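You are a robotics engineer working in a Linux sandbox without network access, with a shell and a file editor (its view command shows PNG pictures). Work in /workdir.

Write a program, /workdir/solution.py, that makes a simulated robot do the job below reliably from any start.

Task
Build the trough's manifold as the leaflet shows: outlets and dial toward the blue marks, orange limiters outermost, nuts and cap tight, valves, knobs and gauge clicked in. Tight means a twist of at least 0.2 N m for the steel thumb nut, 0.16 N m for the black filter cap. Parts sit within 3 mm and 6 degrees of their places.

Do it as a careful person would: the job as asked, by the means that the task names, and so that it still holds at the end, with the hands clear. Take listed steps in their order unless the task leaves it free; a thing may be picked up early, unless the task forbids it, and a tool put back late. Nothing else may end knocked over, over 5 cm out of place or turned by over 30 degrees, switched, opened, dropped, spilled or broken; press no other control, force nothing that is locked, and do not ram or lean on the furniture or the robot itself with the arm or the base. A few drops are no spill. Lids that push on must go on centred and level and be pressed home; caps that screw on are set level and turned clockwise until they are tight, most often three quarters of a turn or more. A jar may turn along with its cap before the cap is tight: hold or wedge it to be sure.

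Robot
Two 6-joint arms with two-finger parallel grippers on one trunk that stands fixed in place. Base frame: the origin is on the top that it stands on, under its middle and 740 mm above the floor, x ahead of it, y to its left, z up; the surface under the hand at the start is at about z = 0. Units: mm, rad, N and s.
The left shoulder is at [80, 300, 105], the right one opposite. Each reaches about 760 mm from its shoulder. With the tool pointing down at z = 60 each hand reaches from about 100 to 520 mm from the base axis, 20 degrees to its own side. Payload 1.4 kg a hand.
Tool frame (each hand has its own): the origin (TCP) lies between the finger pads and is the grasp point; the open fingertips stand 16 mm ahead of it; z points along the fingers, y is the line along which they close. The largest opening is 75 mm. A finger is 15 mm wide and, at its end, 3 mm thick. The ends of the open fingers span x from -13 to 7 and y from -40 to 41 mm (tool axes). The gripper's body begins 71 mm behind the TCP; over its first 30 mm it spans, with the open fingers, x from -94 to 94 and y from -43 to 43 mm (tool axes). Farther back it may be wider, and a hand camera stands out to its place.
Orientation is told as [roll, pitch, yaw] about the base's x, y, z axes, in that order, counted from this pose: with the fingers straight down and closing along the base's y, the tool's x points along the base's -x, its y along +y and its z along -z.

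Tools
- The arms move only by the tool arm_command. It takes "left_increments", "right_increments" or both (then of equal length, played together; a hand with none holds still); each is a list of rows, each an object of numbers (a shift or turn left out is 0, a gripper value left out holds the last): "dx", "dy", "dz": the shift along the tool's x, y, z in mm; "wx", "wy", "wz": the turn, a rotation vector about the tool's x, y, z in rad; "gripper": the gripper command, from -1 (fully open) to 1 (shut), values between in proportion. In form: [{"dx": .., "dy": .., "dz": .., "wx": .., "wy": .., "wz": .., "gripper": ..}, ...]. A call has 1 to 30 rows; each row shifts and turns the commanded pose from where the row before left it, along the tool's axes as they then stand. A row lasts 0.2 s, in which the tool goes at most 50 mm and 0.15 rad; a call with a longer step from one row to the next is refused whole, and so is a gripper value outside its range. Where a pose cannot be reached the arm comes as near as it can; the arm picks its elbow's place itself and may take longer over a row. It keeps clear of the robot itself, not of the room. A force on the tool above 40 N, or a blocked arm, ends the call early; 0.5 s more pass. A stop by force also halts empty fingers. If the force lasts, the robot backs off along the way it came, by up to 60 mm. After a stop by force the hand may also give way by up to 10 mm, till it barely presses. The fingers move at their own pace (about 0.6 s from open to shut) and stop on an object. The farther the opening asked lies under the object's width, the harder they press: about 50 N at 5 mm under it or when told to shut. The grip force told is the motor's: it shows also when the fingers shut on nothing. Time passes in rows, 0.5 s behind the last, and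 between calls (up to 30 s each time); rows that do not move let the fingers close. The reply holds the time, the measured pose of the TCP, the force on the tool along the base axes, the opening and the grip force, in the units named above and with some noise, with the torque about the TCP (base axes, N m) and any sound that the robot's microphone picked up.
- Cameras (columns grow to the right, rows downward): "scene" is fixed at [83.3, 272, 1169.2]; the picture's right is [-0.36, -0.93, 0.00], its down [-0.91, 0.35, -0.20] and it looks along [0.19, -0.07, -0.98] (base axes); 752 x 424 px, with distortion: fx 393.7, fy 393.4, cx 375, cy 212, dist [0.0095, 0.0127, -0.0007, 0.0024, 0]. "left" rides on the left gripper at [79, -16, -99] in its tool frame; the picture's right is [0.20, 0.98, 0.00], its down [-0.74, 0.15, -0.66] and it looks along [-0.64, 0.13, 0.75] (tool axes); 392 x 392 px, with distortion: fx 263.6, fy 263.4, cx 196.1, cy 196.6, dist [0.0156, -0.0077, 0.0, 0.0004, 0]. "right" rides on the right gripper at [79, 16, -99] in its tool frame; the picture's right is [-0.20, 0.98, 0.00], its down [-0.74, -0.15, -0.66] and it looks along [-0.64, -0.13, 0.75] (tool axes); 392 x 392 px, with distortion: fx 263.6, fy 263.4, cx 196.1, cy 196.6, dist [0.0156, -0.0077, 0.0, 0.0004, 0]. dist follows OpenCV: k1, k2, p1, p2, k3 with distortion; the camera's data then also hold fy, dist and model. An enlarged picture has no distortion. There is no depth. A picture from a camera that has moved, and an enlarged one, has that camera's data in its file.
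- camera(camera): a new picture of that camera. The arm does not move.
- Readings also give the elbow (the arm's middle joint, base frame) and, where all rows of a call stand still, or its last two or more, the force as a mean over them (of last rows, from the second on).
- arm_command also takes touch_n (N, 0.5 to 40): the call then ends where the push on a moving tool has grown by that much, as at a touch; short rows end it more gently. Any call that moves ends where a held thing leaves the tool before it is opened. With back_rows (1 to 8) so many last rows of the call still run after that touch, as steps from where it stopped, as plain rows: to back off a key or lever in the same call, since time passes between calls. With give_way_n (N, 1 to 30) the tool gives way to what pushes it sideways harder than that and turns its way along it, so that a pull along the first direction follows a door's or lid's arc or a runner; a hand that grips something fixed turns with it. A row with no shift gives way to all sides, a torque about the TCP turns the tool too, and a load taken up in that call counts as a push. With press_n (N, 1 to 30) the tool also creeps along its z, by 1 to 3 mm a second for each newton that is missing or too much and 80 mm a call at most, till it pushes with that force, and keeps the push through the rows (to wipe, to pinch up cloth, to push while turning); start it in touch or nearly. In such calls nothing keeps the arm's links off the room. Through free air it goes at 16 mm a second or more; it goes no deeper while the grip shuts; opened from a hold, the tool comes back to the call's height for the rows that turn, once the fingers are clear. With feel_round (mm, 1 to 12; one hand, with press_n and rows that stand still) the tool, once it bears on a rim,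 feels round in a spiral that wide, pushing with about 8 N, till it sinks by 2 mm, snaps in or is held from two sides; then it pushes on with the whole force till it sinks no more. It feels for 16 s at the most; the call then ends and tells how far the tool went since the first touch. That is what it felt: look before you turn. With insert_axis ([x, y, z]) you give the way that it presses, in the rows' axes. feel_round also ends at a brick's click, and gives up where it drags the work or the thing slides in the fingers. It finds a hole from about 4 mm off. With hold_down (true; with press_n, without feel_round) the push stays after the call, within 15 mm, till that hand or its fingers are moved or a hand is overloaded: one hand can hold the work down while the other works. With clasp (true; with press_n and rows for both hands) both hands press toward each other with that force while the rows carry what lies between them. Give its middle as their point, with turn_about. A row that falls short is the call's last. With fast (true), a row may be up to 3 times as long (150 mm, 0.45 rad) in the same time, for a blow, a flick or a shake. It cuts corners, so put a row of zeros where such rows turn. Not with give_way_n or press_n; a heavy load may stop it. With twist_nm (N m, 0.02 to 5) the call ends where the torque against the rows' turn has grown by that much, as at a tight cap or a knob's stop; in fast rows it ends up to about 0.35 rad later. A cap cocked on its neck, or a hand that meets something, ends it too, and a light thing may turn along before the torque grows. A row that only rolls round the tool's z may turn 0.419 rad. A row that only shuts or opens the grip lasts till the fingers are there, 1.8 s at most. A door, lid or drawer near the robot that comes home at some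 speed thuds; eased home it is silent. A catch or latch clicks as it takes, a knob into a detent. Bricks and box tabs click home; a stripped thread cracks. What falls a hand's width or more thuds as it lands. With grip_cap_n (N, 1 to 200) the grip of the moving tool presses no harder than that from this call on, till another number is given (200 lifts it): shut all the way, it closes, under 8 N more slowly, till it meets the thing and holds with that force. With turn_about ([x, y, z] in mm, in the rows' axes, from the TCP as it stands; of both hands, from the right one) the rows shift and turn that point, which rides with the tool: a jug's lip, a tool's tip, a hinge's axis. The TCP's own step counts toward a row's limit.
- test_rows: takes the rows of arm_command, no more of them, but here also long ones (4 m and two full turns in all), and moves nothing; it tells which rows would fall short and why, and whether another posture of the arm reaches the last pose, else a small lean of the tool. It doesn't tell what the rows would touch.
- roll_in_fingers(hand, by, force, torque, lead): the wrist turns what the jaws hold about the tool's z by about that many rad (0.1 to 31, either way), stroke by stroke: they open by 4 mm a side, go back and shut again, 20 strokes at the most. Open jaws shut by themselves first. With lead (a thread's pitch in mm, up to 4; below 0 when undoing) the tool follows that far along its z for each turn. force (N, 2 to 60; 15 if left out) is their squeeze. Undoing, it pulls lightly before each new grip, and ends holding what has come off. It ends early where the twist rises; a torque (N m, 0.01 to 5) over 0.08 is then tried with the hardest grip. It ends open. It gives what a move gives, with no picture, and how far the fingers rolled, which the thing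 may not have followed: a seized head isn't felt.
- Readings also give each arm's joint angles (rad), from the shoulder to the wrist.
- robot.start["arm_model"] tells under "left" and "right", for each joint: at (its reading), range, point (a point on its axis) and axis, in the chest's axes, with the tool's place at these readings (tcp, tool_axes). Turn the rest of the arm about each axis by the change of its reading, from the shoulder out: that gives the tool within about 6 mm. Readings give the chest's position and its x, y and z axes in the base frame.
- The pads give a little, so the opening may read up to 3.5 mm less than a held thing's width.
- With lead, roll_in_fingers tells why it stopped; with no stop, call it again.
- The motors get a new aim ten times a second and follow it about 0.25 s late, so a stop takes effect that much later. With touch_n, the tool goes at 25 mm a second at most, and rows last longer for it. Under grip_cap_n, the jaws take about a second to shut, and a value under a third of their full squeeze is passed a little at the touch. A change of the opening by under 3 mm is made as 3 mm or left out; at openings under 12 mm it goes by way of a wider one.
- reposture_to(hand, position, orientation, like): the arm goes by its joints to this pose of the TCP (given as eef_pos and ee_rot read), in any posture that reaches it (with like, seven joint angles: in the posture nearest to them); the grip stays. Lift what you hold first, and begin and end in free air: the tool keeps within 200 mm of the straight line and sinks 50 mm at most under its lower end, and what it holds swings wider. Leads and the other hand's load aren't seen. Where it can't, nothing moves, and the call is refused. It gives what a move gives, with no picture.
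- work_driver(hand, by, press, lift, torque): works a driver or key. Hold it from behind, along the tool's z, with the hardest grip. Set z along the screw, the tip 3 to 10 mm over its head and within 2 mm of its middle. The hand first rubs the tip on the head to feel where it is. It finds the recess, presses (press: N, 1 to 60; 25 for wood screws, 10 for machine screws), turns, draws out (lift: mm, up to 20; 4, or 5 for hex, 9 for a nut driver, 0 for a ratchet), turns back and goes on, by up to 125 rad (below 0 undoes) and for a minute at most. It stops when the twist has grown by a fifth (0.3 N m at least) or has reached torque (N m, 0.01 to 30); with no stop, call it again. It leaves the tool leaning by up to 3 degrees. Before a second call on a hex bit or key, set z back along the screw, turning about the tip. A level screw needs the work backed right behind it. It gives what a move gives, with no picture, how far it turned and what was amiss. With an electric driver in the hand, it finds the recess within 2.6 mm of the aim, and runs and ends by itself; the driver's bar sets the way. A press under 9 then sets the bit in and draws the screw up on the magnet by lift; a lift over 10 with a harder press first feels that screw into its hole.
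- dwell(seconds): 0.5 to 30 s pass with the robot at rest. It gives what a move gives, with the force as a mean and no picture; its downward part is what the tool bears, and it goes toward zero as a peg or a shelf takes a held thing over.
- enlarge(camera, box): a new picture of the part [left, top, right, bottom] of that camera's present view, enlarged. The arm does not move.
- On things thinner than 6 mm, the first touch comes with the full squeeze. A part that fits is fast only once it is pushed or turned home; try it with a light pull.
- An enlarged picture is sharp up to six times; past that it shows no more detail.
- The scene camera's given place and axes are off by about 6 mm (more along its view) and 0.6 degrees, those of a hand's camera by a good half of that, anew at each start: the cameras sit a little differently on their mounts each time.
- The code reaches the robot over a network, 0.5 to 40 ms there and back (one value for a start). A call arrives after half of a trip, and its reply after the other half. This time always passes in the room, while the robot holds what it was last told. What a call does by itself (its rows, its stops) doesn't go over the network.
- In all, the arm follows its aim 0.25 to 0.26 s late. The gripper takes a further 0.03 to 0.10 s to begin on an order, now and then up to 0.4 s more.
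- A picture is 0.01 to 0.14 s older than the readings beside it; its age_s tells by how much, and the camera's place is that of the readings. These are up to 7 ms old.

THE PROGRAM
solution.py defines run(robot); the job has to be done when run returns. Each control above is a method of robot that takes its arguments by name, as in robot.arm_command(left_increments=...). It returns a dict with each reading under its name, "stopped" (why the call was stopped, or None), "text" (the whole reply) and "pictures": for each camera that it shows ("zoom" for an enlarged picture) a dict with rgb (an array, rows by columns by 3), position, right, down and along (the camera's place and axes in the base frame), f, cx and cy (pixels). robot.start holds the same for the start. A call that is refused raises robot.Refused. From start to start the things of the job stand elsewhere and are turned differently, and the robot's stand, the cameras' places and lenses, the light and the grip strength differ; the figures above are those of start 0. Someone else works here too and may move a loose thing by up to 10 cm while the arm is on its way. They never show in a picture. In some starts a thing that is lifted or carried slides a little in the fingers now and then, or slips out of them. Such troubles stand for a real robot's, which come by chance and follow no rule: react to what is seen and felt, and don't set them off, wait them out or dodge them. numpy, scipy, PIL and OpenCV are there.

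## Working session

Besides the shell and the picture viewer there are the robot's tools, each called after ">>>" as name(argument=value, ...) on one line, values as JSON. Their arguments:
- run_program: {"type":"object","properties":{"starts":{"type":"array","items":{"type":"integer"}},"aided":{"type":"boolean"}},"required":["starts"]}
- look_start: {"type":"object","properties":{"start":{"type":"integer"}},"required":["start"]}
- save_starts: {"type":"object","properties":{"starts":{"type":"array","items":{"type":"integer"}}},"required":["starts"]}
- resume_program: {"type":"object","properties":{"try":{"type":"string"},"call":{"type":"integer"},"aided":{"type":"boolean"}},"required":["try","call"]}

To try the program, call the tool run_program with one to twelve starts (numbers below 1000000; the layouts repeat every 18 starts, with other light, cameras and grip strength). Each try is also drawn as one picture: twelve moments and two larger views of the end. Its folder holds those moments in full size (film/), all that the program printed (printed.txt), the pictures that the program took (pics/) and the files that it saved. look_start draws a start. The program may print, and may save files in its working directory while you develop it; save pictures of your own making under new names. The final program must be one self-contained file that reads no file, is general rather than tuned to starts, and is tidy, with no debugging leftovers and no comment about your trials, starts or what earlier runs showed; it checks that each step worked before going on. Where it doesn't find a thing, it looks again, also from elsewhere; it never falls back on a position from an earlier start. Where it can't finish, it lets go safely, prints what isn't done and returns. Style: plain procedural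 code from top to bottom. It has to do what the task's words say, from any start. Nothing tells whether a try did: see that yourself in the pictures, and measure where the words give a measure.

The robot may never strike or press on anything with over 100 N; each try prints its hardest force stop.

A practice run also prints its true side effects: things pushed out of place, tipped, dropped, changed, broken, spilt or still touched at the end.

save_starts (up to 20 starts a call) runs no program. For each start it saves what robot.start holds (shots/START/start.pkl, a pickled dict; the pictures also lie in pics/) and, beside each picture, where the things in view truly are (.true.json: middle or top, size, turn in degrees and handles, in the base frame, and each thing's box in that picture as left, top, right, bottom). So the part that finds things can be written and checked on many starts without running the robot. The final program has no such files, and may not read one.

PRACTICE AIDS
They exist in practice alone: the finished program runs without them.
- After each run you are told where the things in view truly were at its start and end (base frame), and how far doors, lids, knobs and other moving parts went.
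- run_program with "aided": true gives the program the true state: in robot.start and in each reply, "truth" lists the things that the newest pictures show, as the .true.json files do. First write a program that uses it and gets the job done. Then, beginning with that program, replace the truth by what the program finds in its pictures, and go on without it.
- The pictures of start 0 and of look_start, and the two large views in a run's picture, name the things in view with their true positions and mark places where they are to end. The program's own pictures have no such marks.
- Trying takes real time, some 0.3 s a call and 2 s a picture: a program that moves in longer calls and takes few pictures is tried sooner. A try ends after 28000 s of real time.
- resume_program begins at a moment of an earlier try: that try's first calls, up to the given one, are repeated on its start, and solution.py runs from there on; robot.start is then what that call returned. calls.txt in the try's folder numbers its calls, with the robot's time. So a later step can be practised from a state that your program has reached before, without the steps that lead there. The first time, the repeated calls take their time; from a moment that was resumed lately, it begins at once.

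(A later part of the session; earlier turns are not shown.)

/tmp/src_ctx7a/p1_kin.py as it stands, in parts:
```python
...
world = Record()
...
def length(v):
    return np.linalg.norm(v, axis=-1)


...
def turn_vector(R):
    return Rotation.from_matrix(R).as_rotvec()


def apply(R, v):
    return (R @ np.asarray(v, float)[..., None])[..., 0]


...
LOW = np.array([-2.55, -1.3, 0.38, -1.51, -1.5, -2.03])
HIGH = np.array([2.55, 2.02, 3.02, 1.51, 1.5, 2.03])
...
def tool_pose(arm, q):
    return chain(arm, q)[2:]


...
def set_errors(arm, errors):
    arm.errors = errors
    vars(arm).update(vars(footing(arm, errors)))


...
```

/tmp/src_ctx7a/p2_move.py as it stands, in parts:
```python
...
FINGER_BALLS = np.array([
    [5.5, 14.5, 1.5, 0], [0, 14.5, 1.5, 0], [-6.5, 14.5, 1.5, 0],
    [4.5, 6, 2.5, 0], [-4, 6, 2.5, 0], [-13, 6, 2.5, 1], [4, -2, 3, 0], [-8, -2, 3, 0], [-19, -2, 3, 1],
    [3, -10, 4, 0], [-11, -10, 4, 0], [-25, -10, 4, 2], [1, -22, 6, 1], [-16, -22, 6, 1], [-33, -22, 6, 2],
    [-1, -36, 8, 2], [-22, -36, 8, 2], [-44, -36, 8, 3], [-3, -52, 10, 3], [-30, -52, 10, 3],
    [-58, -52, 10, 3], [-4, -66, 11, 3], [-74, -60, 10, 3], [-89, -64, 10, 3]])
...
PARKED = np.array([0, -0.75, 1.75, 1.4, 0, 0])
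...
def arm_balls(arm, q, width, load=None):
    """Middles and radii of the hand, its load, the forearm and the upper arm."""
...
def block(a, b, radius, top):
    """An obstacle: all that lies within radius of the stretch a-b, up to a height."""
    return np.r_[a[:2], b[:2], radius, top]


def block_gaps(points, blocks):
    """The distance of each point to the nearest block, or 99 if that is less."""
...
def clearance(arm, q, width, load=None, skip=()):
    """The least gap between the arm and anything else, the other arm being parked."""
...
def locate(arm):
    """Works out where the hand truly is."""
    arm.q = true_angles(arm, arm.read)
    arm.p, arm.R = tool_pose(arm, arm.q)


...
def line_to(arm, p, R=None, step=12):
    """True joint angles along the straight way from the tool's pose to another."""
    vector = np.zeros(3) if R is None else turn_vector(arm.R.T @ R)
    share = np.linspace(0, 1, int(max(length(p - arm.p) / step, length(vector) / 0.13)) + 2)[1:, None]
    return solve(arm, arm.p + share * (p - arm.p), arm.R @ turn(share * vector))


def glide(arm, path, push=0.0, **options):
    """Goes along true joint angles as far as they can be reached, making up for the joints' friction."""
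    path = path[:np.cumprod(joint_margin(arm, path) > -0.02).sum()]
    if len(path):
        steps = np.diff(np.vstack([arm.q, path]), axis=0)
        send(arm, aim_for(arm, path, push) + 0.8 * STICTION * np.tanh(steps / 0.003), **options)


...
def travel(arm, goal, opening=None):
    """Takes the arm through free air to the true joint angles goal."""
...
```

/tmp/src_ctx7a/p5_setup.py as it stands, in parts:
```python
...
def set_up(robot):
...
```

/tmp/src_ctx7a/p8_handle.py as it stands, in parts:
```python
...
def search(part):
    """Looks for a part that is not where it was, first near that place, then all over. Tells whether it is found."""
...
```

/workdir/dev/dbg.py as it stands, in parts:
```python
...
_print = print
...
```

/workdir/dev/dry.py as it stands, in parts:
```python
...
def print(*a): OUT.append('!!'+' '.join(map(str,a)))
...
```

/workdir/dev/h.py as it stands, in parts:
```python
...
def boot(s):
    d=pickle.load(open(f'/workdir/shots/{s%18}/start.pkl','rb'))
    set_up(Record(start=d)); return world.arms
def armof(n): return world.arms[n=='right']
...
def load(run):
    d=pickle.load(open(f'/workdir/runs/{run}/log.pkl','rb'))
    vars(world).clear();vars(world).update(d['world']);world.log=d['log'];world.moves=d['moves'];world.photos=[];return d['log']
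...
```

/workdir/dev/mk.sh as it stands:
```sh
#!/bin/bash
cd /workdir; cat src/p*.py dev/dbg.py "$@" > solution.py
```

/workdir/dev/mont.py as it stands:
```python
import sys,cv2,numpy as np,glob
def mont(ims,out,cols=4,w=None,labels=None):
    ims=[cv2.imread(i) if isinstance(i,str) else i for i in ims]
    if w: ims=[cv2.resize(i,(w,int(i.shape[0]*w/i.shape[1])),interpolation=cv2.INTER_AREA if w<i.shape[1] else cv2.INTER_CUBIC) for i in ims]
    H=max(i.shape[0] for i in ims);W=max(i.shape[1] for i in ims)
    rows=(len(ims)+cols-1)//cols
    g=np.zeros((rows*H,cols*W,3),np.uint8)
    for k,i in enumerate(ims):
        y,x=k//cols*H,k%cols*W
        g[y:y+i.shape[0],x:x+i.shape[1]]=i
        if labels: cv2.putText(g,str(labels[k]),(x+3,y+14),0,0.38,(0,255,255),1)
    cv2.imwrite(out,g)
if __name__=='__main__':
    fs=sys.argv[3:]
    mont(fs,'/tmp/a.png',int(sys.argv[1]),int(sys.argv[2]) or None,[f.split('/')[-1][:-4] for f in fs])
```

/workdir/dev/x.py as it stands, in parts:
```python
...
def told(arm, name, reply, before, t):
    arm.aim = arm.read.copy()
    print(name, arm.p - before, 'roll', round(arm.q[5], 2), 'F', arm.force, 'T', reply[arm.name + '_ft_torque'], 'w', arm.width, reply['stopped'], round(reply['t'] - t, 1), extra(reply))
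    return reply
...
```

```bash
cd /workdir; cat > dev/e7.py <<'EOF'

def self_gap(arm, q, width=75):
    middles, radii = arm_balls(arm.told, q, width) if False else arm_balls(arm, q, width)
    blocks = [block((0, 0), (0, 0), 56, 100), block((0, 0), (-10, 0), 44, 900)] + [block(a.told.base, a.told.base, 54, 160) for a in world.arms]
    gaps = (block_gaps(middles, blocks) - radii)[..., :-3].min(-1)
    coarse = np.r_[1, 15, 23, 25, 39, 47:len(radii)]
    hand = coarse[:-10]
    own = (length(middles[..., hand, None, :] - middles[..., None, -5:, :]) - radii[hand, None] - radii[-5:]).min((-1, -2))
    om, orad = (balls[len(FINGER_BALLS) * 2 - 1:] for balls in arm_balls(arm.other, PARKED, 75))
    other = (length(middles[..., coarse, None, :] - om) - radii[coarse, None] - orad).min((-1, -2))
    return np.min([gaps, own, other], 0), (middles[..., 2] - radii).min(-1)

def run(robot):
    set_up(robot)
    s = int(os.getcwd().split('start')[-1])
    rng = np.random.default_rng(s)
    for arm in world.arms:
        glide(arm, line_to(arm, arm.p + 40 * Z), opening=[75, 30, 0][s % 3])
        travel(arm, PARKED); 
    for arm in world.arms:
        set_errors(arm, np.zeros(23)); arm.base = arm.told.base
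    out = []
    t0 = time.time()
    while len(out) < 420 and time.time() - t0 < 480:
        arm = world.arms[len(out) % 2]
        q = rng.uniform(LOW + 0.06, HIGH - 0.06, (1500, 6))
        p, R = tool_pose(arm, q)
        q = q[(p[:, 2] > 0) & (p[:, 2] < (160 if rng.random() < 0.7 else 330)) & (R[:, 2, 2] < -0.2)]
        g, low = self_gap(arm, q)
        q = q[(g < -12) & (g > -40) & (low > -15)]
        for goal in q[:6]:
            b = np.clip(goal + rng.normal(0, 0.22, (40, 6)), LOW + 0.06, HIGH - 0.06)
            b = b[self_gap(arm, b)[0] > 38]
            if not len(b): continue
            b = b[abs(b - goal).max(1).argmin()]
            way = np.linspace(arm.aim, b, 11)
            if self_gap(arm, way)[0].min() < 30: continue
            way = np.vstack([way, np.linspace(b, goal, 21)[1:]])
            p, R = tool_pose(arm, way)
            back = np.swapaxes(R[:-1], 1, 2)
            rows = [dict(zip(("dx", "dy", "dz", "wx", "wy", "wz"), map(float, row))) for row in np.hstack([apply(back, np.diff(p, axis=0)), turn_vector(back @ R[1:])])]
            try:
                r = robot.test_rows(**{arm.name + '_increments': rows})
                out.append(dict(arm=arm.name, way=way, text=r['text'], width=arm.width, other=arm.other.aim, keys={k: v for k, v in r.items() if k not in ('pictures', 'text')} if len(out) < 2 else None))
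            except robot.Refused as e:
                out.append(dict(arm=arm.name, way=way, text='REFUSED ' + str(e), width=arm.width))
    pickle.dump(dict(out=out, start={k: v for k, v in robot.start.items() if k != 'pictures'}), open('tests.pkl', 'wb'))
    _print(len(out))
EOF
dev/mk.sh dev/e7.py
```

```text
(no output)
```

>>> run_program(starts=[0,1,2,3,4,5])

```text
start 0: the program ran to its end; ended at 6 s after 4 calls; force stops 0; side effects: none; picture: runs/034_start0/film.png
truly, at the start (base frame, mm): brass manifold pipe middle [487.0, 276.0, 27.0], turned -89.0 degrees; mesh filter middle [218.0, 644.0, 20.0], turned 132.0 degrees; orange flow limiter middle [511.0, 34.0, 9.0], turned 4.0 degrees; green flow limiter middle [199.0, 125.0, 9.0], turned 92.0 degrees; green flow limiter middle [152.0, -199.0, 9.0], turned -82.0 degrees; orange flow limiter middle [233.0, -52.0, 9.0], turned 38.0 degrees; steel thumb nut middle [320.0, 562.0, 11.0], turned 80.0 degrees; steel thumb nut middle [222.0, 587.0, 11.0], turned 164.0 degrees; black filter cap middle [311.0, 714.0, 14.0], turned 152.0 degrees; white valve head middle [409.0, 210.0, 12.0], turned -177.0 degrees; blue valve knob middle [250.0, -158.0, 8.0], turned -70.0 degrees; white valve head middle [162.0, -280.0, 12.0], turned -141.0 degrees; blue valve knob middle [596.0, -27.0, 8.0], turned -4.0 degrees; white valve head middle [211.0, 183.0, 12.0], turned -10.0 degrees; blue valve knob middle [563.0, -135.0, 8.0], turned -134.0 degrees; white valve head middle [285.0, -9.0, 12.0], turned 51.0 degrees
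truly, at the end (base frame, mm): brass manifold pipe middle [487.0, 276.0, 27.0], turned -89.0 degrees; mesh filter middle [218.0, 644.0, 20.0], turned 132.0 degrees; orange flow limiter middle [511.0, 34.0, 9.0], turned 4.0 degrees; green flow limiter middle [199.0, 125.0, 9.0], turned 92.0 degrees; green flow limiter middle [152.0, -199.0, 9.0], turned -82.0 degrees; orange flow limiter middle [233.0, -52.0, 9.0], turned 38.0 degrees; steel thumb nut middle [320.0, 562.0, 11.0], turned 80.0 degrees; steel thumb nut middle [222.0, 587.0, 11.0], turned 164.0 degrees; black filter cap middle [311.0, 714.0, 14.0], turned 152.0 degrees; white valve head middle [409.0, 210.0, 12.0], turned -177.0 degrees; blue valve knob middle [250.0, -158.0, 8.0], turned -70.0 degrees; white valve head middle [162.0, -280.0, 12.0], turned -141.0 degrees; blue valve knob middle [596.0, -27.0, 8.0], turned -4.0 degrees; white valve head middle [211.0, 183.0, 12.0], turned -10.0 degrees; blue valve knob middle [563.0, -135.0, 8.0], turned -134.0 degrees; white valve head middle [285.0, -9.0, 12.0], turned 51.0 degrees
0

start 1: the program ran to its end; ended at 6 s after 4 calls; force stops 0; side effects: none; picture: runs/034_start1/film.png
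truly, at the start (base frame, mm): brass manifold pipe middle [416.0, 334.0, 27.0], turned -98.0 degrees; orange flow limiter middle [391.0, 99.0, 9.0], turned 97.0 degrees; green flow limiter middle [157.0, 320.0, 9.0], turned -65.0 degrees; green flow limiter middle [121.0, 200.0, 9.0], turned -112.0 degrees; orange flow limiter middle [-12.0, 149.0, 9.0], turned -118.0 degrees; steel thumb nut middle [158.0, 770.0, 11.0], turned 65.0 degrees; steel thumb nut middle [118.0, 581.0, 11.0], turned -137.0 degrees; black filter cap middle [536.0, 608.0, 14.0], turned -173.0 degrees; white valve head middle [329.0, 50.0, 15.0], turned -159.0 degrees; blue valve knob middle [505.0, -59.0, 8.0], turned 70.0 degrees; white valve head middle [164.0, 46.0, 12.0], turned -180.0 degrees; blue valve knob middle [56.0, -161.0, 8.0], turned -39.0 degrees; white valve head middle [96.0, 119.0, 12.0], turned -36.0 degrees; white valve head middle [303.0, -168.0, 12.0], turned 15.0 degrees; blue valve knob middle [456.0, -147.0, 8.0], turned 8.0 degrees; pressure gauge middle [290.0, 602.0, 11.0], turned -146.0 degrees
truly, at the end (base frame, mm): brass manifold pipe middle [416.0, 334.0, 27.0], turned -98.0 degrees; orange flow limiter middle [391.0, 99.0, 9.0], turned 97.0 degrees; green flow limiter middle [157.0, 320.0, 9.0], turned -65.0 degrees; green flow limiter middle [121.0, 200.0, 9.0], turned -112.0 degrees; orange flow limiter middle [-12.0, 149.0, 9.0], turned -118.0 degrees; steel thumb nut middle [158.0, 770.0, 11.0], turned 65.0 degrees; steel thumb nut middle [118.0, 581.0, 11.0], turned -137.0 degrees; blue valve knob middle [505.0, -59.0, 8.0], turned 70.0 degrees; white valve head middle [164.0, 46.0, 12.0], turned -180.0 degrees; blue valve knob middle [56.0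, -161.0, 8.0], turned -39.0 degrees; white valve head middle [96.0, 119.0, 12.0], turned -36.0 degrees; blue valve knob middle [491.0, 64.0, 8.0], turned 76.0 degrees; white valve head middle [303.0, -168.0, 12.0], turned 15.0 degrees; blue valve knob middle [456.0, -147.0, 8.0], turned 8.0 degrees; pressure gauge middle [290.0, 602.0, 11.0], turned -146.0 degrees; air nozzle middle [205.0, -360.0, 21.0], turned -90.0 degrees
0

start 2: the program ran to its end; ended at 6 s after 4 calls; force stops 0; side effects: none; picture: runs/034_start2/film.png
truly, at the start (base frame, mm): brass manifold pipe middle [447.0, 287.0, 27.0], turned -90.0 degrees; mesh filter middle [342.0, 539.0, 20.0], turned 107.0 degrees; orange flow limiter middle [219.0, 141.0, 9.0], turned -174.0 degrees; green flow limiter middle [338.0, -30.0, 9.0], turned -173.0 degrees; green flow limiter middle [325.0, -128.0, 9.0], turned -57.0 degrees; orange flow limiter middle [577.0, -82.0, 9.0], turned 6.0 degrees; steel thumb nut middle [200.0, 263.0, 11.0], turned 167.0 degrees; steel thumb nut middle [579.0, 515.0, 11.0], turned 151.0 degrees; black filter cap middle [274.0, 616.0, 14.0], turned 101.0 degrees; white valve head middle [474.0, -83.0, 12.0], turned 108.0 degrees; blue valve knob middle [245.0, -123.0, 8.0], turned 70.0 degrees; white valve head middle [110.0, 201.0, 12.0], turned -70.0 degrees; blue valve knob middle [187.0, -41.0, 8.0], turned 133.0 degrees; white valve head middle [226.0, 92.0, 12.0], turned 80.0 degrees; blue valve knob middle [146.0, 126.0, 8.0], turned 125.0 degrees; white valve head middle [490.0, 38.0, 12.0], turned -94.0 degrees
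truly, at the end (base frame, mm): brass manifold pipe middle [447.0, 287.0, 27.0], turned -90.0 degrees; mesh filter middle [342.0, 539.0, 20.0], turned 107.0 degrees; orange flow limiter middle [219.0, 141.0, 9.0], turned -174.0 degrees; green flow limiter middle [338.0, -30.0, 9.0], turned -173.0 degrees; green flow limiter middle [325.0, -128.0, 9.0], turned -57.0 degrees; orange flow limiter middle [577.0, -82.0, 9.0], turned 6.0 degrees; steel thumb nut middle [200.0, 263.0, 11.0], turned 167.0 degrees; steel thumb nut middle [579.0, 515.0, 11.0], turned 151.0 degrees; black filter cap middle [274.0, 616.0, 14.0], turned 101.0 degrees; white valve head middle [474.0, -83.0, 12.0], turned 108.0 degrees; blue valve knob middle [245.0, -123.0, 8.0], turned 70.0 degrees; white valve head middle [110.0, 201.0, 12.0], turned -70.0 degrees; blue valve knob middle [187.0, -41.0, 8.0], turned 133.0 degrees; white valve head middle [226.0, 92.0, 12.0], turned 80.0 degrees; blue valve knob middle [146.0, 126.0, 8.0], turned 125.0 degrees; white valve head middle [490.0, 38.0, 12.0], turned -94.0 degrees
0

start 3: the program ran to its end; ended at 6 s after 4 calls; force stops 0; side effects: none; picture: runs/034_start3/film.png
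truly, at the start (base frame, mm): brass manifold pipe middle [468.0, 257.0, 27.0], turned -97.0 degrees; mesh filter middle [219.0, 635.0, 20.0], turned 105.0 degrees; orange flow limiter middle [353.0, -140.0, 9.0], turned 156.0 degrees; green flow limiter middle [493.0, -180.0, 9.0], turned -140.0 degrees; green flow limiter middle [284.0, -105.0, 9.0], turned 148.0 degrees; orange flow limiter middle [485.0, -253.0, 9.0], turned -80.0 degrees; steel thumb nut middle [517.0, 503.0, 11.0], turned 159.0 degrees; steel thumb nut middle [300.0, 492.0, 11.0], turned -4.0 degrees; black filter cap middle [383.0, 555.0, 14.0], turned -98.0 degrees; white valve head middle [230.0, 299.0, 12.0], turned 161.0 degrees; blue valve knob middle [314.0, -50.0, 8.0], turned 78.0 degrees; white valve head middle [492.0, -98.0, 12.0], turned -136.0 degrees; blue valve knob middle [588.0, -177.0, 8.0], turned -139.0 degrees; white valve head middle [584.0, -69.0, 12.0], turned -8.0 degrees; blue valve knob middle [434.0, -277.0, 8.0], turned -106.0 degrees; white valve head middle [423.0, -13.0, 12.0], turned -106.0 degrees
truly, at the end (base frame, mm): brass manifold pipe middle [468.0, 257.0, 27.0], turned -97.0 degrees; mesh filter middle [219.0, 635.0, 20.0], turned 105.0 degrees; orange flow limiter middle [353.0, -140.0, 9.0], turned 156.0 degrees; green flow limiter middle [493.0, -180.0, 9.0], turned -140.0 degrees; green flow limiter middle [284.0, -105.0, 9.0], turned 148.0 degrees; orange flow limiter middle [485.0, -253.0, 9.0], turned -80.0 degrees; steel thumb nut middle [517.0, 503.0, 11.0], turned 159.0 degrees; steel thumb nut middle [300.0, 492.0, 11.0], turned -4.0 degrees; black filter cap middle [383.0, 555.0, 14.0], turned -98.0 degrees; white valve head middle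 [230.0, 299.0, 12.0], turned 161.0 degrees; blue valve knob middle [314.0, -50.0, 8.0], turned 78.0 degrees; white valve head middle [492.0, -98.0, 12.0], turned -136.0 degrees; blue valve knob middle [588.0, -177.0, 8.0], turned -139.0 degrees; white valve head middle [584.0, -69.0, 12.0], turned -8.0 degrees; blue valve knob middle [434.0, -277.0, 8.0], turned -106.0 degrees; white valve head middle [423.0, -13.0, 12.0], turned -106.0 degrees
0

start 4: the program ran to its end; ended at 7 s after 4 calls; force stops 0; side effects: none; picture: runs/034_start4/film.png
truly, at the start (base frame, mm): brass manifold pipe middle [440.0, 271.0, 27.0], turned -88.0 degrees; mesh filter middle [344.0, 673.0, 20.0], turned 18.0 degrees; orange flow limiter middle [243.0, -85.0, 9.0], turned 100.0 degrees; green flow limiter middle [140.0, -195.0, 9.0], turned -89.0 degrees; green flow limiter middle [260.0, -208.0, 9.0], turned -12.0 degrees; orange flow limiter middle [507.0, -203.0, 9.0], turned -2.0 degrees; steel thumb nut middle [143.0, 448.0, 11.0], turned 49.0 degrees; steel thumb nut middle [278.0, 598.0, 11.0], turned -125.0 degrees; black filter cap middle [25.0, 533.0, 14.0], turned 84.0 degrees; white valve head middle [147.0, 126.0, 12.0], turned -139.0 degrees; blue valve knob middle [491.0, -73.0, 8.0], turned -156.0 degrees; white valve head middle [233.0, 0.0, 12.0], turned 161.0 degrees; blue valve knob middle [591.0, -22.0, 8.0], turned -132.0 degrees; white valve head middle [63.0, -70.0, 12.0], turned -21.0 degrees; blue valve knob middle [294.0, -159.0, 8.0], turned 74.0 degrees; white valve head middle [167.0, 216.0, 12.0], turned 177.0 degrees
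truly, at the end (base frame, mm): brass manifold pipe middle [440.0, 271.0, 27.0], turned -88.0 degrees; mesh filter middle [344.0, 673.0, 20.0], turned 18.0 degrees; orange flow limiter middle [243.0, -85.0, 9.0], turned 100.0 degrees; green flow limiter middle [140.0, -195.0, 9.0], turned -89.0 degrees; green flow limiter middle [260.0, -208.0, 9.0], turned -12.0 degrees; orange flow limiter middle [507.0, -203.0, 9.0], turned -2.0 degrees; steel thumb nut middle [143.0, 448.0, 11.0], turned 49.0 degrees; steel thumb nut middle [278.0, 598.0, 11.0], turned -125.0 degrees; black filter cap middle [25.0, 533.0, 14.0], turned 84.0 degrees; white valve head middle [147.0, 126.0, 12.0], turned -139.0 degrees; blue valve knob middle [491.0, -73.0, 8.0], turned -156.0 degrees; white valve head middle [233.0, 0.0, 12.0], turned 161.0 degrees; blue valve knob middle [591.0, -22.0, 8.0], turned -132.0 degrees; white valve head middle [63.0, -70.0, 12.0], turned -21.0 degrees; blue valve knob middle [294.0, -159.0, 8.0], turned 74.0 degrees; white valve head middle [167.0, 216.0, 12.0], turned 177.0 degrees
0

start 5: the program ran to its end; ended at 6 s after 4 calls; force stops 0; side effects: none; picture: runs/034_start5/film.png
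truly, at the start (base frame, mm): brass manifold pipe middle [460.0, 314.0, 27.0], turned 83.0 degrees; mesh filter middle [480.0, 620.0, 20.0], turned 171.0 degrees; orange flow limiter middle [598.0, -35.0, 9.0], turned -139.0 degrees; green flow limiter middle [108.0, -60.0, 9.0], turned -30.0 degrees; green flow limiter middle [593.0, -97.0, 9.0], turned -48.0 degrees; orange flow limiter middle [474.0, -198.0, 9.0], turned -108.0 degrees; steel thumb nut middle [344.0, 729.0, 11.0], turned 62.0 degrees; white valve head middle [148.0, 117.0, 12.0], turned -66.0 degrees; blue valve knob middle [266.0, -139.0, 8.0], turned 139.0 degrees; white valve head middle [230.0, -29.0, 12.0], turned 180.0 degrees; blue valve knob middle [75.0, 119.0, 8.0], turned -161.0 degrees; white valve head middle [379.0, -171.0, 15.0], turned -168.0 degrees; blue valve knob middle [468.0, 42.0, 8.0], turned 26.0 degrees; white valve head middle [481.0, -70.0, 12.0], turned -115.0 degrees; blue valve knob middle [315.0, -41.0, 8.0], turned 144.0 degrees; pressure gauge middle [226.0, 560.0, 11.0], turned 180.0 degrees
truly, at the end (base frame, mm): brass manifold pipe middle [460.0, 314.0, 27.0], turned 83.0 degrees; mesh filter middle [480.0, 620.0, 20.0], turned 171.0 degrees; orange flow limiter middle [598.0, -35.0, 9.0], turned -139.0 degrees; green flow limiter middle [108.0, -60.0, 9.0], turned -30.0 degrees; green flow limiter middle [593.0, -97.0, 9.0], turned -48.0 degrees; orange flow limiter middle [474.0, -198.0, 9.0], turned -108.0 degrees; steel thumb nut middle [344.0, 729.0, 11.0], turned 62.0 degrees; black filter cap middle [309.0, 584.0, 14.0], turned -6.0 degrees; white valve head middle [148.0, 117.0, 12.0], turned -66.0 degrees; white valve head middle [230.0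, -29.0, 12.0], turned 180.0 degrees; blue valve knob middle [75.0, 119.0, 8.0], turned -161.0 degrees; white valve head middle [379.0, -171.0, 15.0], turned -168.0 degrees; white valve head middle [481.0, -70.0, 12.0], turned -115.0 degrees; air nozzle middle [255.0, -410.0, 21.0], turned -90.0 degrees; manifold board middle [327.0, 260.0, 18.0], turned -90.0 degrees; white dryer cover middle [415.0, -365.0, 56.0], turned -90.0 degrees
0
```

```bash
cd /workdir; cat > /tmp/t9.py <<'EOF'
exec(open('/workdir/dev/h.py').read())
src=open('/workdir/dev/e7.py').read().split('def run')[0]; exec(src)
boot(0); arm=world.arms[0]
print(self_gap(arm,PARKED)); print(clearance(arm,PARKED,75))
middles, radii = arm_balls(arm, PARKED, 75)
blocks = [block((0, 0), (0, 0), 56, 100), block((0, 0), (-10, 0), 44, 900)] + [block(a.told.base, a.told.base, 54, 160) for a in world.arms]
print((block_gaps(middles, blocks) - radii)[-10:])
EOF
python /tmp/t9.py; python - <<'EOF'
import pickle
d=pickle.load(open('/workdir/runs/034_start0/tests.pkl','rb'))
print(d['start']['arm_model']['left'])
EOF
```

```text
(np.float64(26.050577006838168), np.float64(62.69491130229591))
26.050577006838168
[ 49.    49.    49.    49.    49.    57.    26.05 -21.27 -59.29 -74.43]
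{'at': [0.0096, 0.43755, 0.0, 1.32331, 1.38649, 1.56085, 0.01292], 'range': [[-2.58309, 3.01942], [-1.53589, 2.05949], [0.0, 0.0], [0.03491, 3.05433], [-1.53589, 1.53589], [0.03491, 3.10669], [-2.05949, 2.05949]], 'point': [[60.0, 300.0, -40.9], [80.0, 299.8, 0.0], [80.0, 299.8, 0.0], [191.8, 298.7, 239.2], [443.8, 296.3, 251.8], [482.8, 295.9, 177.6], [443.1, 296.0, 142.5]], 'axis': [[0.0, 0.0, -1.0], [0.0096, 1.0, 0.0], [0.0, 0.0, 0.0], [0.0096, 1.0, 0.0], [0.0096, 1.0, 0.0], [0.9999, -0.0096, -0.0058], [0.0059, 0.01, 0.9999]], 'slides': [False, False, False, False, False, False, False], 'tcp': [398.4, 294.5, 11.8], 'tool_axes': [[-1.0, -0.0034, 0.0059], [-0.0035, 0.9999, -0.01], [-0.0059, -0.01, -0.9999]]}
```

```bash
cd /workdir; sed -i 's/self_gap(arm, way)\[0\].min() < 30/self_gap(arm, way)[0].min() < 22/; s/self_gap(arm, b)\[0\] > 38/self_gap(arm, b)[0] > 25/; s/len(out) < 420 and time.time() - t0 < 480/len(out) < NT and time.time() - t0 < 800/' dev/e7.py; sed -i 's/gaps = (block_gaps(middles, blocks) - radii)\[..., :-3\].min(-1)/gaps = (block_gaps(middles, blocks) - radii)[..., :-4].min(-1)/; s/self_gap(arm, b)\[0\] > 25/self_gap(arm, b)[0] > 36/; s/min() < 22/min() < 30/' dev/e7.py; echo 'NT = 1300' >> dev/e7.py
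cat > /tmp/t9.py <<'EOF'
exec(open('/workdir/dev/h.py').read())
import os
exec(open('/workdir/dev/e7.py').read()); NT=60; _print=print
os.makedirs('/tmp/x_start1',exist_ok=True); os.chdir('/tmp/x_start1')
d=pickle.load(open(f'/workdir/shots/0/start.pkl','rb'))
def send(arm,aims,stride=45,opening=None):
    arm.aim=np.array(aims[-1]); arm.read=arm.aim.copy(); locate(arm)
t=time.time(); run(Record(start=d,test_rows=lambda **k:dict(text='x'),Refused=KeyError)); print(time.time()-t)
o=pickle.load(open('tests.pkl','rb'))['out']
for e in o[:12]: print(e['way'][-1], tool_pose(armof(e['arm']),e['way'][-1])[0])
EOF
timeout 100 python /tmp/t9.py
```

```text
60
0.41622447967529297
[ 2.18 -1.18  2.62  1.34  0.12  1.84] [-19.59 376.21  72.16]
[-1.59 -0.88  2.53  1.34  0.67 -1.68] [-80.14 206.16 139.16]
[ 0.33 -0.67  2.36  1.25 -0.01  0.07] [164.09 339.74  97.59]
[-2.3  -0.88  2.91  0.12 -1.12 -1.95] [  8.32  43.92 131.87]
[-2.09 -1.04  2.74  1.07 -0.12 -1.02] [ -9.35 213.31  30.35]
[-0.25  0.1   2.75  1.23  0.69 -1.78] [ 63.25 155.99  38.91]
[-1.27  0.04  2.32  0.14  0.53 -1.78] [ 55.71 -88.56  84.67]
[-1.33  0.73  1.16  0.37  1.08  0.84] [  69.5  -285.18  143.99]
[-1.35  0.7   1.01  0.81  0.2  -1.11] [ 112.98 -260.62  136.79]
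[ 0.15 -1.18  2.88  0.92  1.12  1.16] [181.1  185.58  64.54]
[-1.75 -1.24  2.6   1.22 -0.24 -0.56] [ 60.06 203.71  77.93]
[-1.51  0.04  2.59  1.27  0.28 -0.93] [ -18.27 -334.14   39.68]
```

```bash
cd /workdir; dev/mk.sh dev/e7.py
```

```text
(no output)
```

>>> run_program(starts=[0,1])

```text
start 0: the program ran to its end; ended at 53 s after 1304 calls; force stops 0; side effects: none; picture: runs/035_start0/film.png
truly, at the start (base frame, mm): brass manifold pipe middle [487.0, 276.0, 27.0], turned -89.0 degrees; mesh filter middle [218.0, 644.0, 20.0], turned 132.0 degrees; orange flow limiter middle [511.0, 34.0, 9.0], turned 4.0 degrees; green flow limiter middle [199.0, 125.0, 9.0], turned 92.0 degrees; green flow limiter middle [152.0, -199.0, 9.0], turned -82.0 degrees; orange flow limiter middle [233.0, -52.0, 9.0], turned 38.0 degrees; steel thumb nut middle [320.0, 562.0, 11.0], turned 80.0 degrees; steel thumb nut middle [222.0, 587.0, 11.0], turned 164.0 degrees; black filter cap middle [311.0, 714.0, 14.0], turned 152.0 degrees; white valve head middle [409.0, 210.0, 12.0], turned -177.0 degrees; blue valve knob middle [250.0, -158.0, 8.0], turned -70.0 degrees; white valve head middle [162.0, -280.0, 12.0], turned -141.0 degrees; blue valve knob middle [596.0, -27.0, 8.0], turned -4.0 degrees; white valve head middle [211.0, 183.0, 12.0], turned -10.0 degrees; blue valve knob middle [563.0, -135.0, 8.0], turned -134.0 degrees; white valve head middle [285.0, -9.0, 12.0], turned 51.0 degrees
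truly, at the end (base frame, mm): brass manifold pipe middle [487.0, 276.0, 27.0], turned -89.0 degrees; mesh filter middle [218.0, 644.0, 20.0], turned 132.0 degrees; orange flow limiter middle [511.0, 34.0, 9.0], turned 4.0 degrees; green flow limiter middle [199.0, 125.0, 9.0], turned 92.0 degrees; green flow limiter middle [152.0, -199.0, 9.0], turned -82.0 degrees; orange flow limiter middle [233.0, -52.0, 9.0], turned 38.0 degrees; steel thumb nut middle [320.0, 562.0, 11.0], turned 80.0 degrees; steel thumb nut middle [222.0, 587.0, 11.0], turned 164.0 degrees; black filter cap middle [311.0, 714.0, 14.0], turned 152.0 degrees; white valve head middle [409.0, 210.0, 12.0], turned -177.0 degrees; blue valve knob middle [250.0, -158.0, 8.0], turned -70.0 degrees; white valve head middle [162.0, -280.0, 12.0], turned -141.0 degrees; blue valve knob middle [596.0, -27.0, 8.0], turned -4.0 degrees; white valve head middle [211.0, 183.0, 12.0], turned -10.0 degrees; blue valve knob middle [563.0, -135.0, 8.0], turned -134.0 degrees; white valve head middle [285.0, -9.0, 12.0], turned 51.0 degrees
1300

start 1: the program ran to its end; ended at 28 s after 1308 calls; force stops 0; side effects: none; picture: runs/035_start1/film.png
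truly, at the start (base frame, mm): brass manifold pipe middle [416.0, 334.0, 27.0], turned -98.0 degrees; orange flow limiter middle [391.0, 99.0, 9.0], turned 97.0 degrees; green flow limiter middle [157.0, 320.0, 9.0], turned -65.0 degrees; green flow limiter middle [121.0, 200.0, 9.0], turned -112.0 degrees; orange flow limiter middle [-12.0, 149.0, 9.0], turned -118.0 degrees; steel thumb nut middle [158.0, 770.0, 11.0], turned 65.0 degrees; steel thumb nut middle [118.0, 581.0, 11.0], turned -137.0 degrees; black filter cap middle [536.0, 608.0, 14.0], turned -173.0 degrees; white valve head middle [329.0, 50.0, 15.0], turned -159.0 degrees; blue valve knob middle [505.0, -59.0, 8.0], turned 70.0 degrees; white valve head middle [164.0, 46.0, 12.0], turned -180.0 degrees; blue valve knob middle [56.0, -161.0, 8.0], turned -39.0 degrees; white valve head middle [96.0, 119.0, 12.0], turned -36.0 degrees; white valve head middle [303.0, -168.0, 12.0], turned 15.0 degrees; blue valve knob middle [456.0, -147.0, 8.0], turned 8.0 degrees; pressure gauge middle [290.0, 602.0, 11.0], turned -146.0 degrees
truly, at the end (base frame, mm): brass manifold pipe middle [416.0, 334.0, 27.0], turned -98.0 degrees; orange flow limiter middle [391.0, 99.0, 9.0], turned 97.0 degrees; green flow limiter middle [157.0, 320.0, 9.0], turned -65.0 degrees; green flow limiter middle [121.0, 200.0, 9.0], turned -112.0 degrees; orange flow limiter middle [-12.0, 149.0, 9.0], turned -118.0 degrees; steel thumb nut middle [158.0, 770.0, 11.0], turned 65.0 degrees; steel thumb nut middle [118.0, 581.0, 11.0], turned -137.0 degrees; blue valve knob middle [505.0, -59.0, 8.0], turned 70.0 degrees; white valve head middle [164.0, 46.0, 12.0], turned -180.0 degrees; blue valve knob middle [56.0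, -161.0, 8.0], turned -39.0 degrees; white valve head middle [96.0, 119.0, 12.0], turned -36.0 degrees; blue valve knob middle [491.0, 64.0, 8.0], turned 76.0 degrees; white valve head middle [303.0, -168.0, 12.0], turned 15.0 degrees; blue valve knob middle [456.0, -147.0, 8.0], turned 8.0 degrees; pressure gauge middle [290.0, 602.0, 11.0], turned -146.0 degrees; air nozzle middle [205.0, -360.0, 21.0], turned -90.0 degrees
1304
```

```bash
cd /workdir; python - <<'EOF'
import pickle,re,collections
d=pickle.load(open('/workdir/runs/035_start0/tests.pkl','rb'))['out']
print(d[0]['keys'])
for e in d[:5]: print(e['way'][-1].round(2), e['text'][:900]); print()
c=collections.Counter()
for e in d:
    c[re.sub(r'[-\d.]+','#',e['text'])[:140]]+=1
for k,v in c.most_common(14): print(v,k)
EOF
```

```text
{'stopped': None, 'left hand would fall short': "row 10, 11, 12, 13, 14, 15, 16, 17, 18, 19, 20, 21, 22, 23, 24, 25, 26, 27, 28, 29, 30 (row 10: the arm would meet the robot's body; short by 6.0 mm and 0.105 rad; no clear posture reaches the last pose from here)"}
[ 1.85 -0.12  2.79  1.25  0.86 -0.41] left hand would fall short: row 10, 11, 12, 13, 14, 15, 16, 17, 18, 19, 20, 21, 22, 23, 24, 25, 26, 27, 28, 29, 30 (row 10: the arm would meet the robot's body; short by 6.0 mm and 0.105 rad; no clear posture reaches the last pose from here)

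[-1.18 -0.79  2.88  1.08  1.08 -0.09] left hand would fall short: row 28, 29, 30 (row 28: the arm would meet the robot's body; short by 5.0 mm and 0.017 rad; no clear posture reaches the last pose from here; it does with the tool turned by [0.297, -0.227, -0.367] rad about the base axes)

[-0.35 -0.31  2.44  1.33  0.22  0.44] left hand would fall short: row 26, 27, 28, 29, 30 (row 26: the arm would meet the robot's body; short by 5.0 mm and 0.017 rad; no clear posture reaches the last pose from here; it does with the tool turned by [-0.367, 0.367, 0.105] rad about the base axes)

[-1.11  0.07  2.69  1.3  -0.64  0.75] right hand would fall short: row 19, 20, 21, 22, 23, 24, 25, 26, 27, 28, 29, 30 (row 19: the arm would meet the robot's body; short by 8.0 mm and 0.052 rad; no clear posture reaches the last pose from here)

[-0.06 -0.8   2.46  1.41  0.12 -1.  ] right hand would fall short: row 27, 28, 29, 30 (row 27: the arm would meet the robot's body; short by 9.0 mm and 0.035 rad; no clear posture reaches the last pose from here)

333 every row is in reach
51 right hand would fall short: row #, #, #, #, #, #, #, # (row #: the arm would meet the robot's body; short by # mm and # rad; no clear postu
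49 left hand would fall short: row #, #, #, #, #, # (row #: the arm would meet the robot's body; short by # mm and # rad; no clear posture reac
48 left hand would fall short: row #, #, #, # (row #: the arm would meet the robot's body; short by # mm and # rad; no clear posture reaches th
45 right hand would fall short: row #, #, #, #, #, # (row #: the arm would meet the robot's body; short by # mm and # rad; no clear posture rea
42 left hand would fall short: row #, #, #, #, #, #, #, # (row #: the arm would meet the robot's body; short by # mm and # rad; no clear postur
41 left hand would fall short: row #, #, #, #, # (row #: the arm would meet the robot's body; short by # mm and # rad; no clear posture reaches
40 right hand would fall short: row #, #, #, #, # (row #: the arm would meet the robot's body; short by # mm and # rad; no clear posture reache
39 right hand would fall short: row #, #, #, #, #, #, #, #, #, # (row #: the arm would meet the robot's body; short by # mm and # rad; no clear
37 right hand would fall short: row #, #, #, # (row #: the arm would meet the robot's body; short by # mm and # rad; no clear posture reaches t
36 right hand would fall short: row #, #, #, #, #, #, # (row #: the arm would meet the robot's body; short by # mm and # rad; no clear posture 
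35 left hand would fall short: row #, #, #, #, #, #, #, #, #, # (row #: the arm would meet the robot's body; short by # mm and # rad; no clear 
32 right hand would fall short: row #, # (row #: the arm would meet the robot's body; short by # mm and # rad; no clear posture reaches the las
32 left hand would fall short: row #, #, #, #, #, #, # (row #: the arm would meet the robot's body; short by # mm and # rad; no clear posture r
```

```bash
cd /workdir; cat > dev/selfdata.py <<'EOF'
exec(open('/workdir/dev/h.py').read())
import re,collections
boot(0)
for arm in world.arms: set_errors(arm,np.zeros(23)); arm.base=arm.told.base
B=[];F=[];why=collections.Counter()
for s in (0,1):
    for e in pickle.load(open(f'/workdir/runs/035_start{s}/tests.pkl','rb'))['out']:
        arm=armof(e['arm']); w=e['way']
        m=re.search(r'\(row (\d+): ([^;]*); short by ([\d.]+) mm and ([\d.]+) rad',e['text'])
        if not m:
            why[e['text'][:30]]+=1
            if e['text'].startswith('every'): F+=[(arm.side,e['width'],q) for q in w[12::3]]
            continue
        k=int(m[1]); why[m[2]]+=1
        if 'meet' not in m[2] or k<12: continue
        p,R=tool_pose(arm,w[k-1:k+1]); dp=length(p[1]-p[0]); dr=length(turn_vector(R[0].T@R[1]))
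        back=min(float(m[3])/max(dp,1e-3),4)
        B.append((arm.side,e['width'],w[k]-back*(w[k]-w[k-1]),m[2],float(m[3]),float(m[4]),dp,dr))
        F+=[(arm.side,e['width'],q) for q in w[11:max(k-int(back)-1,11):3]]
def A(side): return world.arms[side<0]
EOF
cat > /tmp/t10.py <<'EOF'
exec(open('/workdir/dev/selfdata.py').read())
print(why); print(len(B),len(F)); print(np.percentile([b[4:] for b in B],[5,25,50,75,95],axis=0))
def comps(arm,q,width):
    middles, radii = arm_balls(arm, q, width)
    out={}
    for n,b in dict(foot=block((0, 0), (0, 0), 56, 100),mast=block((0, 0), (-10, 0), 44, 900),base=block(arm.told.base,arm.told.base,54,160),obase=block(arm.other.told.base,arm.other.told.base,54,160)).items():
        g=(block_gaps(middles,[b])-radii)[:-4]; out[n]=(g.min(),g.argmin())
    coarse = np.r_[1, 15, 23, 25, 39, 47:len(radii)]; hand = coarse[:-10]
    own = (length(middles[hand, None, :] - middles[None, -5:, :]) - radii[hand, None] - radii[-5:]); out['own']=(own.min(),hand[own.min(1).argmin()])
    om, orad = (balls[len(FINGER_BALLS) * 2 - 1:] for balls in arm_balls(arm.other, PARKED, 75))
    o = (length(middles[coarse, None, :] - om) - radii[coarse, None] - orad); out['other']=(o.min(),coarse[o.min(1).argmin()])
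    return out
T=collections.defaultdict(list)
for b in B:
    c=comps(A(b[0]),b[2],b[1]); k=min(c,key=lambda k:c[k][0]); i=c[k][1]
    T[(b[3][-10:],k,'finger%d'%round(b[1]) if i<48 else int(i-48))].append(c[k][0])
for k in sorted(T,key=str): 
    if len(T[k])>3: print(k,len(T[k]),np.percentile(T[k],[0,10,50,90,100]).round())
EOF
python /tmp/t10.py
```

```text
Counter({"the arm would meet the robot's body": 1725, 'every row is in reach': 727, 'the arm would meet the other arm': 152})
1838 12772
[[ 3.    0.    3.81  0.01]
 [ 4.    0.02  5.45  0.02]
 [ 6.    0.02  6.86  0.03]
 [ 8.    0.04  8.59  0.03]
 [11.    0.05 11.85  0.05]]
("bot's body", 'base', 'finger30') 21 [-12. -10.   7.  39.  42.]
("bot's body", 'base', 'finger75') 179 [-21. -11.   4.  27.  48.]
("bot's body", 'base', 0) 21 [-27. -17.  -8.  11.  28.]
("bot's body", 'base', 1) 45 [-21. -14.  -5.   4.  34.]
("bot's body", 'base', 2) 27 [-20. -12.  -2.   8.  14.]
("bot's body", 'base', 3) 17 [-17. -12.  -6.   4.  11.]
("bot's body", 'base', 4) 45 [-29. -16.  -8.   6.  14.]
("bot's body", 'base', 5) 152 [-35. -30. -15.   5.  32.]
("bot's body", 'base', 6) 419 [-35. -20.  -9.   8.  47.]
("bot's body", 'base', 7) 8 [-18. -18. -12.  -1.  12.]
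("bot's body", 'base', 8) 6 [-18. -17. -12.   0.   2.]
("bot's body", 'foot', 'finger30') 22 [-30. -22. -17.  -2.  47.]
("bot's body", 'foot', 'finger75') 32 [-26. -23. -14.  15.  25.]
("bot's body", 'foot', 5) 4 [-35. -29.   4.  29.  31.]
("bot's body", 'foot', 6) 21 [-32. -27. -10.  30.  37.]
("bot's body", 'foot', 9) 15 [-25.   5.  49.  49.  49.]
("bot's body", 'mast', 'finger30') 14 [-48. -40. -25. -12.  -3.]
("bot's body", 'mast', 'finger75') 33 [-54. -43. -25.  -9.  35.]
("bot's body", 'mast', 11) 4 [ 2.  7. 20. 23. 24.]
("bot's body", 'mast', 12) 7 [ 9. 12. 23. 35. 35.]
("bot's body", 'mast', 6) 13 [-58. -42. -33. -14.  -1.]
("bot's body", 'mast', 9) 16 [-29. -22. -10.   7.  20.]
("bot's body", 'obase', 'finger30') 13 [ 1.  4. 31. 45. 46.]
("bot's body", 'obase', 'finger75') 12 [-8. -5. 15. 34. 42.]
("bot's body", 'obase', 6) 6 [-12. -12.  10.  28.  28.]
("bot's body", 'own', 'finger30') 18 [ 2.  5.  8. 17. 33.]
("bot's body", 'own', 'finger75') 27 [ 0.  2. 10. 24. 45.]
("bot's body", 'own', 0) 26 [-8. -3. 12. 32. 44.]
("bot's body", 'own', 1) 31 [-4.  1.  6. 28. 34.]
("bot's body", 'own', 2) 29 [-2. -1.  3. 40. 48.]
("bot's body", 'own', 3) 21 [-8. -5. -1. 15. 36.]
("bot's body", 'own', 5) 39 [-15. -14. -10.  22.  46.]
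("bot's body", 'own', 6) 346 [-17. -13.  -0.   9.  43.]
(' other arm', 'foot', 9) 10 [49. 49. 49. 49. 49.]
(' other arm', 'mast', 11) 8 [-19. -18.   1.  23.  29.]
(' other arm', 'mast', 12) 5 [-8. -5.  8. 31. 40.]
(' other arm', 'obase', 'finger30') 23 [-5. -2.  9. 22. 38.]
(' other arm', 'obase', 'finger75') 30 [-13.  -6.  11.  33.  49.]
(' other arm', 'obase', 6) 7 [-0.  1.  8. 12. 13.]
(' other arm', 'other', 'finger30') 8 [ 2.  6.  9. 18. 27.]
(' other arm', 'other', 'finger75') 13 [-11.  -3.  11.  15.  25.]
(' other arm', 'other', 2) 8 [-31. -23.  -0.  33.  40.]
(' other arm', 'other', 5) 5 [-3. 14. 46. 47. 48.]
(' other arm', 'other', 6) 7 [ 1.  4.  8. 10. 11.]
```

```bash
cd /workdir; cat >> /tmp/t10.py <<'EOF'
n=0
for b in B:
    arm=A(b[0]); c=comps(arm,b[2],b[1]); k=min(c,key=lambda k:c[k][0])
    if c[k][0]>25 and n<45:
        n+=1; p,R=tool_pose(arm,b[2]); print(b[0],round(b[1]),b[2],p.round(),'cam',(p+R@arm.mount_p).round(),k,round(c[k][0]),b[3][-9:],b[4:6])
EOF
python /tmp/t10.py | tail -45
```

```text
-1 75 [-1.09 -0.05  2.51  1.17 -0.57  0.87] [ 206. -325.   56.] cam [ 222. -342.  181.] base 26 ot's body (8.0, 0.052)
1 75 [ 1.88  0.    2.37  1.09 -0.03 -0.62] [ 41. 425.  17.] cam [107. 423. 127.] base 39 ot's body (4.0, 0.017)
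-1 75 [-1.87 -0.35  2.59  1.09 -0.93 -1.94] [ 125. -459.   41.] cam [  -0. -433.   34.] base 37 ot's body (6.0, 0.017)
-1 75 [ 1.22  0.34  2.24  1.24 -0.11 -1.44] [ 128. -186.   -8.] cam [ 222. -181.   79.] base 38 ot's body (3.0, 0.0)
-1 75 [-2.01 -0.1   2.34  1.22 -0.53 -1.56] [  39. -452.   36.] cam [ -67. -400.   85.] foot 49 ot's body (7.0, 0.017)
-1 75 [ 1.51  0.29  2.73  0.11  0.92 -1.06] [ 226. -144.  -21.] cam [ 180. -196.   86.] foot 31 ot's body (8.0, 0.035)
-1 75 [ 1.23  0.9   0.93  0.63  0.56 -1.82] [378. 235. 125.] cam [368. 156. 225.] foot 49 other arm (11.0, 0.017)
1 75 [-1.12  0.33  2.38  0.92  0.27  1.02] [110. 181. -48.] cam [179. 228.  49.] base 40 ot's body (9.0, 0.017)
1 75 [ 1.6   0.1   2.55  1.06  0.87 -0.69] [202. 405.  64.] cam [166. 421. 185.] base 41 ot's body (3.0, 0.017)
1 75 [1.34 0.11 2.34 1.17 0.83 1.24] [184. 415.  31.] cam [ 60. 414.  64.] base 34 ot's body (6.0, 0.035)
1 75 [-1.25  1.2   0.64  0.03  0.53  0.48] [ 225. -409.   89.] cam [ 261. -298.   37.] obase 49 other arm (4.0, 0.0)
-1 75 [-2.09 -0.08  2.34  1.28  0.26  1.76] [ -11. -420.   28.] cam [  45. -519.   86.] base 42 ot's body (8.0, 0.035)
1 75 [-1.27  0.83  0.64  1.45  0.58  1.36] [ 155. -190.  134.] cam [ 253. -116.  169.] foot 49 other arm (8.0, 0.017)
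-1 75 [ 1.24  0.98  0.64  1.32 -0.67 -1.9 ] [170. 239.  74.] cam [289. 203. 104.] obase 32 other arm (6.0, 0.017)
-1 75 [-1.57 -0.17  2.54  1.13  0.96  1.49] [ -52. -412.   40.] cam [  76. -418.   28.] base 35 ot's body (5.0, 0.017)
-1 75 [-1.32 -0.53  2.67  0.49  0.67  0.42] [  21. -511.   43.] cam [  97. -409.   53.] base 35 ot's body (4.0, 0.017)
1 75 [-1.24  1.2   0.63 -0.18  0.31  1.66] [ 301. -425.  177.] cam [ 378. -323.  174.] foot 49 other arm (14.0, 0.017)
1 75 [-1.07  0.09  2.32  1.13  0.12  0.86] [135. 191.  12.] cam [177. 240. 122.] base 41 ot's body (5.0, 0.017)
-1 75 [-0.44 -0.13  2.67  0.97  1.12 -1.52] [ 108. -510.   99.] cam [ 152. -470.  212.] base 36 ot's body (5.0, 0.017)
-1 75 [-0.58 -0.06  2.32  1.25  0.35  0.82] [ 141. -386.   44.] cam [ 184. -295.  124.] own 41 ot's body (7.0, 0.035)
-1 75 [-1.5  -0.09  2.68  0.86  0.91 -0.85] [ -84. -415.   57.] cam [ -37. -380.  171.] base 41 ot's body (4.0, 0.017)
-1 75 [-2.14  0.13  2.34  1.2   0.89  1.  ] [ -99. -352.   46.] cam [  19. -399.   64.] base 27 ot's body (5.0, 0.035)
1 75 [-1.92 -0.43  2.7   0.58 -1.28 -0.84] [149. 105.  80.] cam [ 50. 170.  31.] mast 35 ot's body (3.0, 0.017)
-1 75 [1.08 0.21 2.42 1.19 1.13 1.36] [ 236. -252.   41.] cam [ 117. -210.   18.] base 26 ot's body (5.0, 0.035)
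1 75 [-1.28  1.12  0.86  1.42  0.56 -0.32] [  82. -123.  -13.] cam [ 88. -80. 107.] foot 37 ot's body (5.0, 0.0)
1 75 [-1.24  0.92  0.88  0.52  0.08  1.62] [ 306. -315.  107.] cam [ 364. -214.  161.] foot 49 other arm (10.0, 0.017)
1 75 [-1.24  0.9   0.82  1.02  0.87  0.99] [ 138. -242.   92.] cam [ 225. -148.   88.] obase 33 other arm (4.0, 0.0)
1 75 [-1.27 -0.19  2.57  0.53 -1.   -0.28] [241. 166.  49.] cam [120. 206.  54.] base 31 ot's body (3.0, 0.017)
1 75 [-1.27  0.81  1.44  0.91  1.38 -1.55] [  27. -169.  118.] cam [ 111. -160.  215.] obase 35 ot's body (12.0, 0.035)
-1 75 [ 1.29  0.83  1.28  1.1  -1.14 -0.83] [ 44. 136.  37.] cam [131.  43.  40.] obase 30 ot's body (5.0, 0.017)
1 75 [-0.7  -0.57  2.67  0.93 -0.19  1.55] [220. 264.  29.] cam [233. 329. 138.] own 26 ot's body (6.0, 0.017)
1 75 [-0.95  0.04  2.38  1.13 -0.13 -1.55] [121. 175.   1.] cam [75. 82. 75.] foot 30 ot's body (8.0, 0.017)
1 75 [ 1.54 -0.05  2.69  0.92 -1.04  1.61] [-102.  435.   72.] cam [-55. 470. 186.] base 27 ot's body (4.0, 0.017)
-1 75 [-2.01  0.09  2.53  0.81 -0.7   0.27] [ 114. -460.   12.] cam [  98. -408.  128.] base 34 ot's body (8.0, 0.017)
-1 75 [ 1.24  0.95  0.72  1.11 -0.71 -0.56] [147. 226.  79.] cam [198. 112. 105.] obase 33 other arm (12.0, 0.017)
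-1 75 [ 1.26  0.71  1.2  -0.05 -0.3  -1.96] [261. 352. 225.] cam [342. 259. 259.] other 46 other arm (5.0, 0.0)
1 75 [-1.24  1.07  0.44  0.9   0.18  0.15] [ 239. -293.  101.] cam [ 211. -170.  120.] foot 49 other arm (9.0, 0.017)
-1 75 [-1.64 -0.33  2.62  0.88 -0.81  1.48] [ 200. -458.   80.] cam [ 183. -471.  206.] base 48 ot's body (3.0, 0.035)
1 75 [-1.32  0.68  0.92  1.26 -0.23 -1.05] [ 178. -165.  121.] cam [  72. -144.  190.] mast 40 other arm (3.0, 0.017)
1 75 [ 1.17 -0.33  2.55  0.66 -1.35 -0.51] [-21. 512. 119.] cam [ 59. 423.  74.] own 41 ot's body (7.0, 0.017)
-1 75 [-0.42 -0.15  2.69  0.99  1.08 -0.73] [  78. -484.   93.] cam [  75. -408.  196.] own 34 ot's body (4.0, 0.017)
-1 75 [ 1.72 -0.36  2.69  0.88  0.96 -1.03] [ 200. -164.   91.] cam [ 159. -218.  200.] own 40 ot's body (3.0, 0.017)
1 75 [-1.45 -0.67  2.79  0.25 -1.22 -0.1 ] [232. 160. 107.] cam [124. 211.  62.] base 30 ot's body (3.0, 0.017)
1 75 [ 0.16  0.09  2.7   0.95 -1.1   0.83] [125. 475.  75.] cam [131. 409. 185.] own 32 ot's body (6.0, 0.017)
-1 75 [ 0.82 -0.27  2.43  1.13 -0.46 -1.24] [ 127. -175.   37.] cam [ 184. -270.  100.] base 38 ot's body (4.0, 0.017)
```

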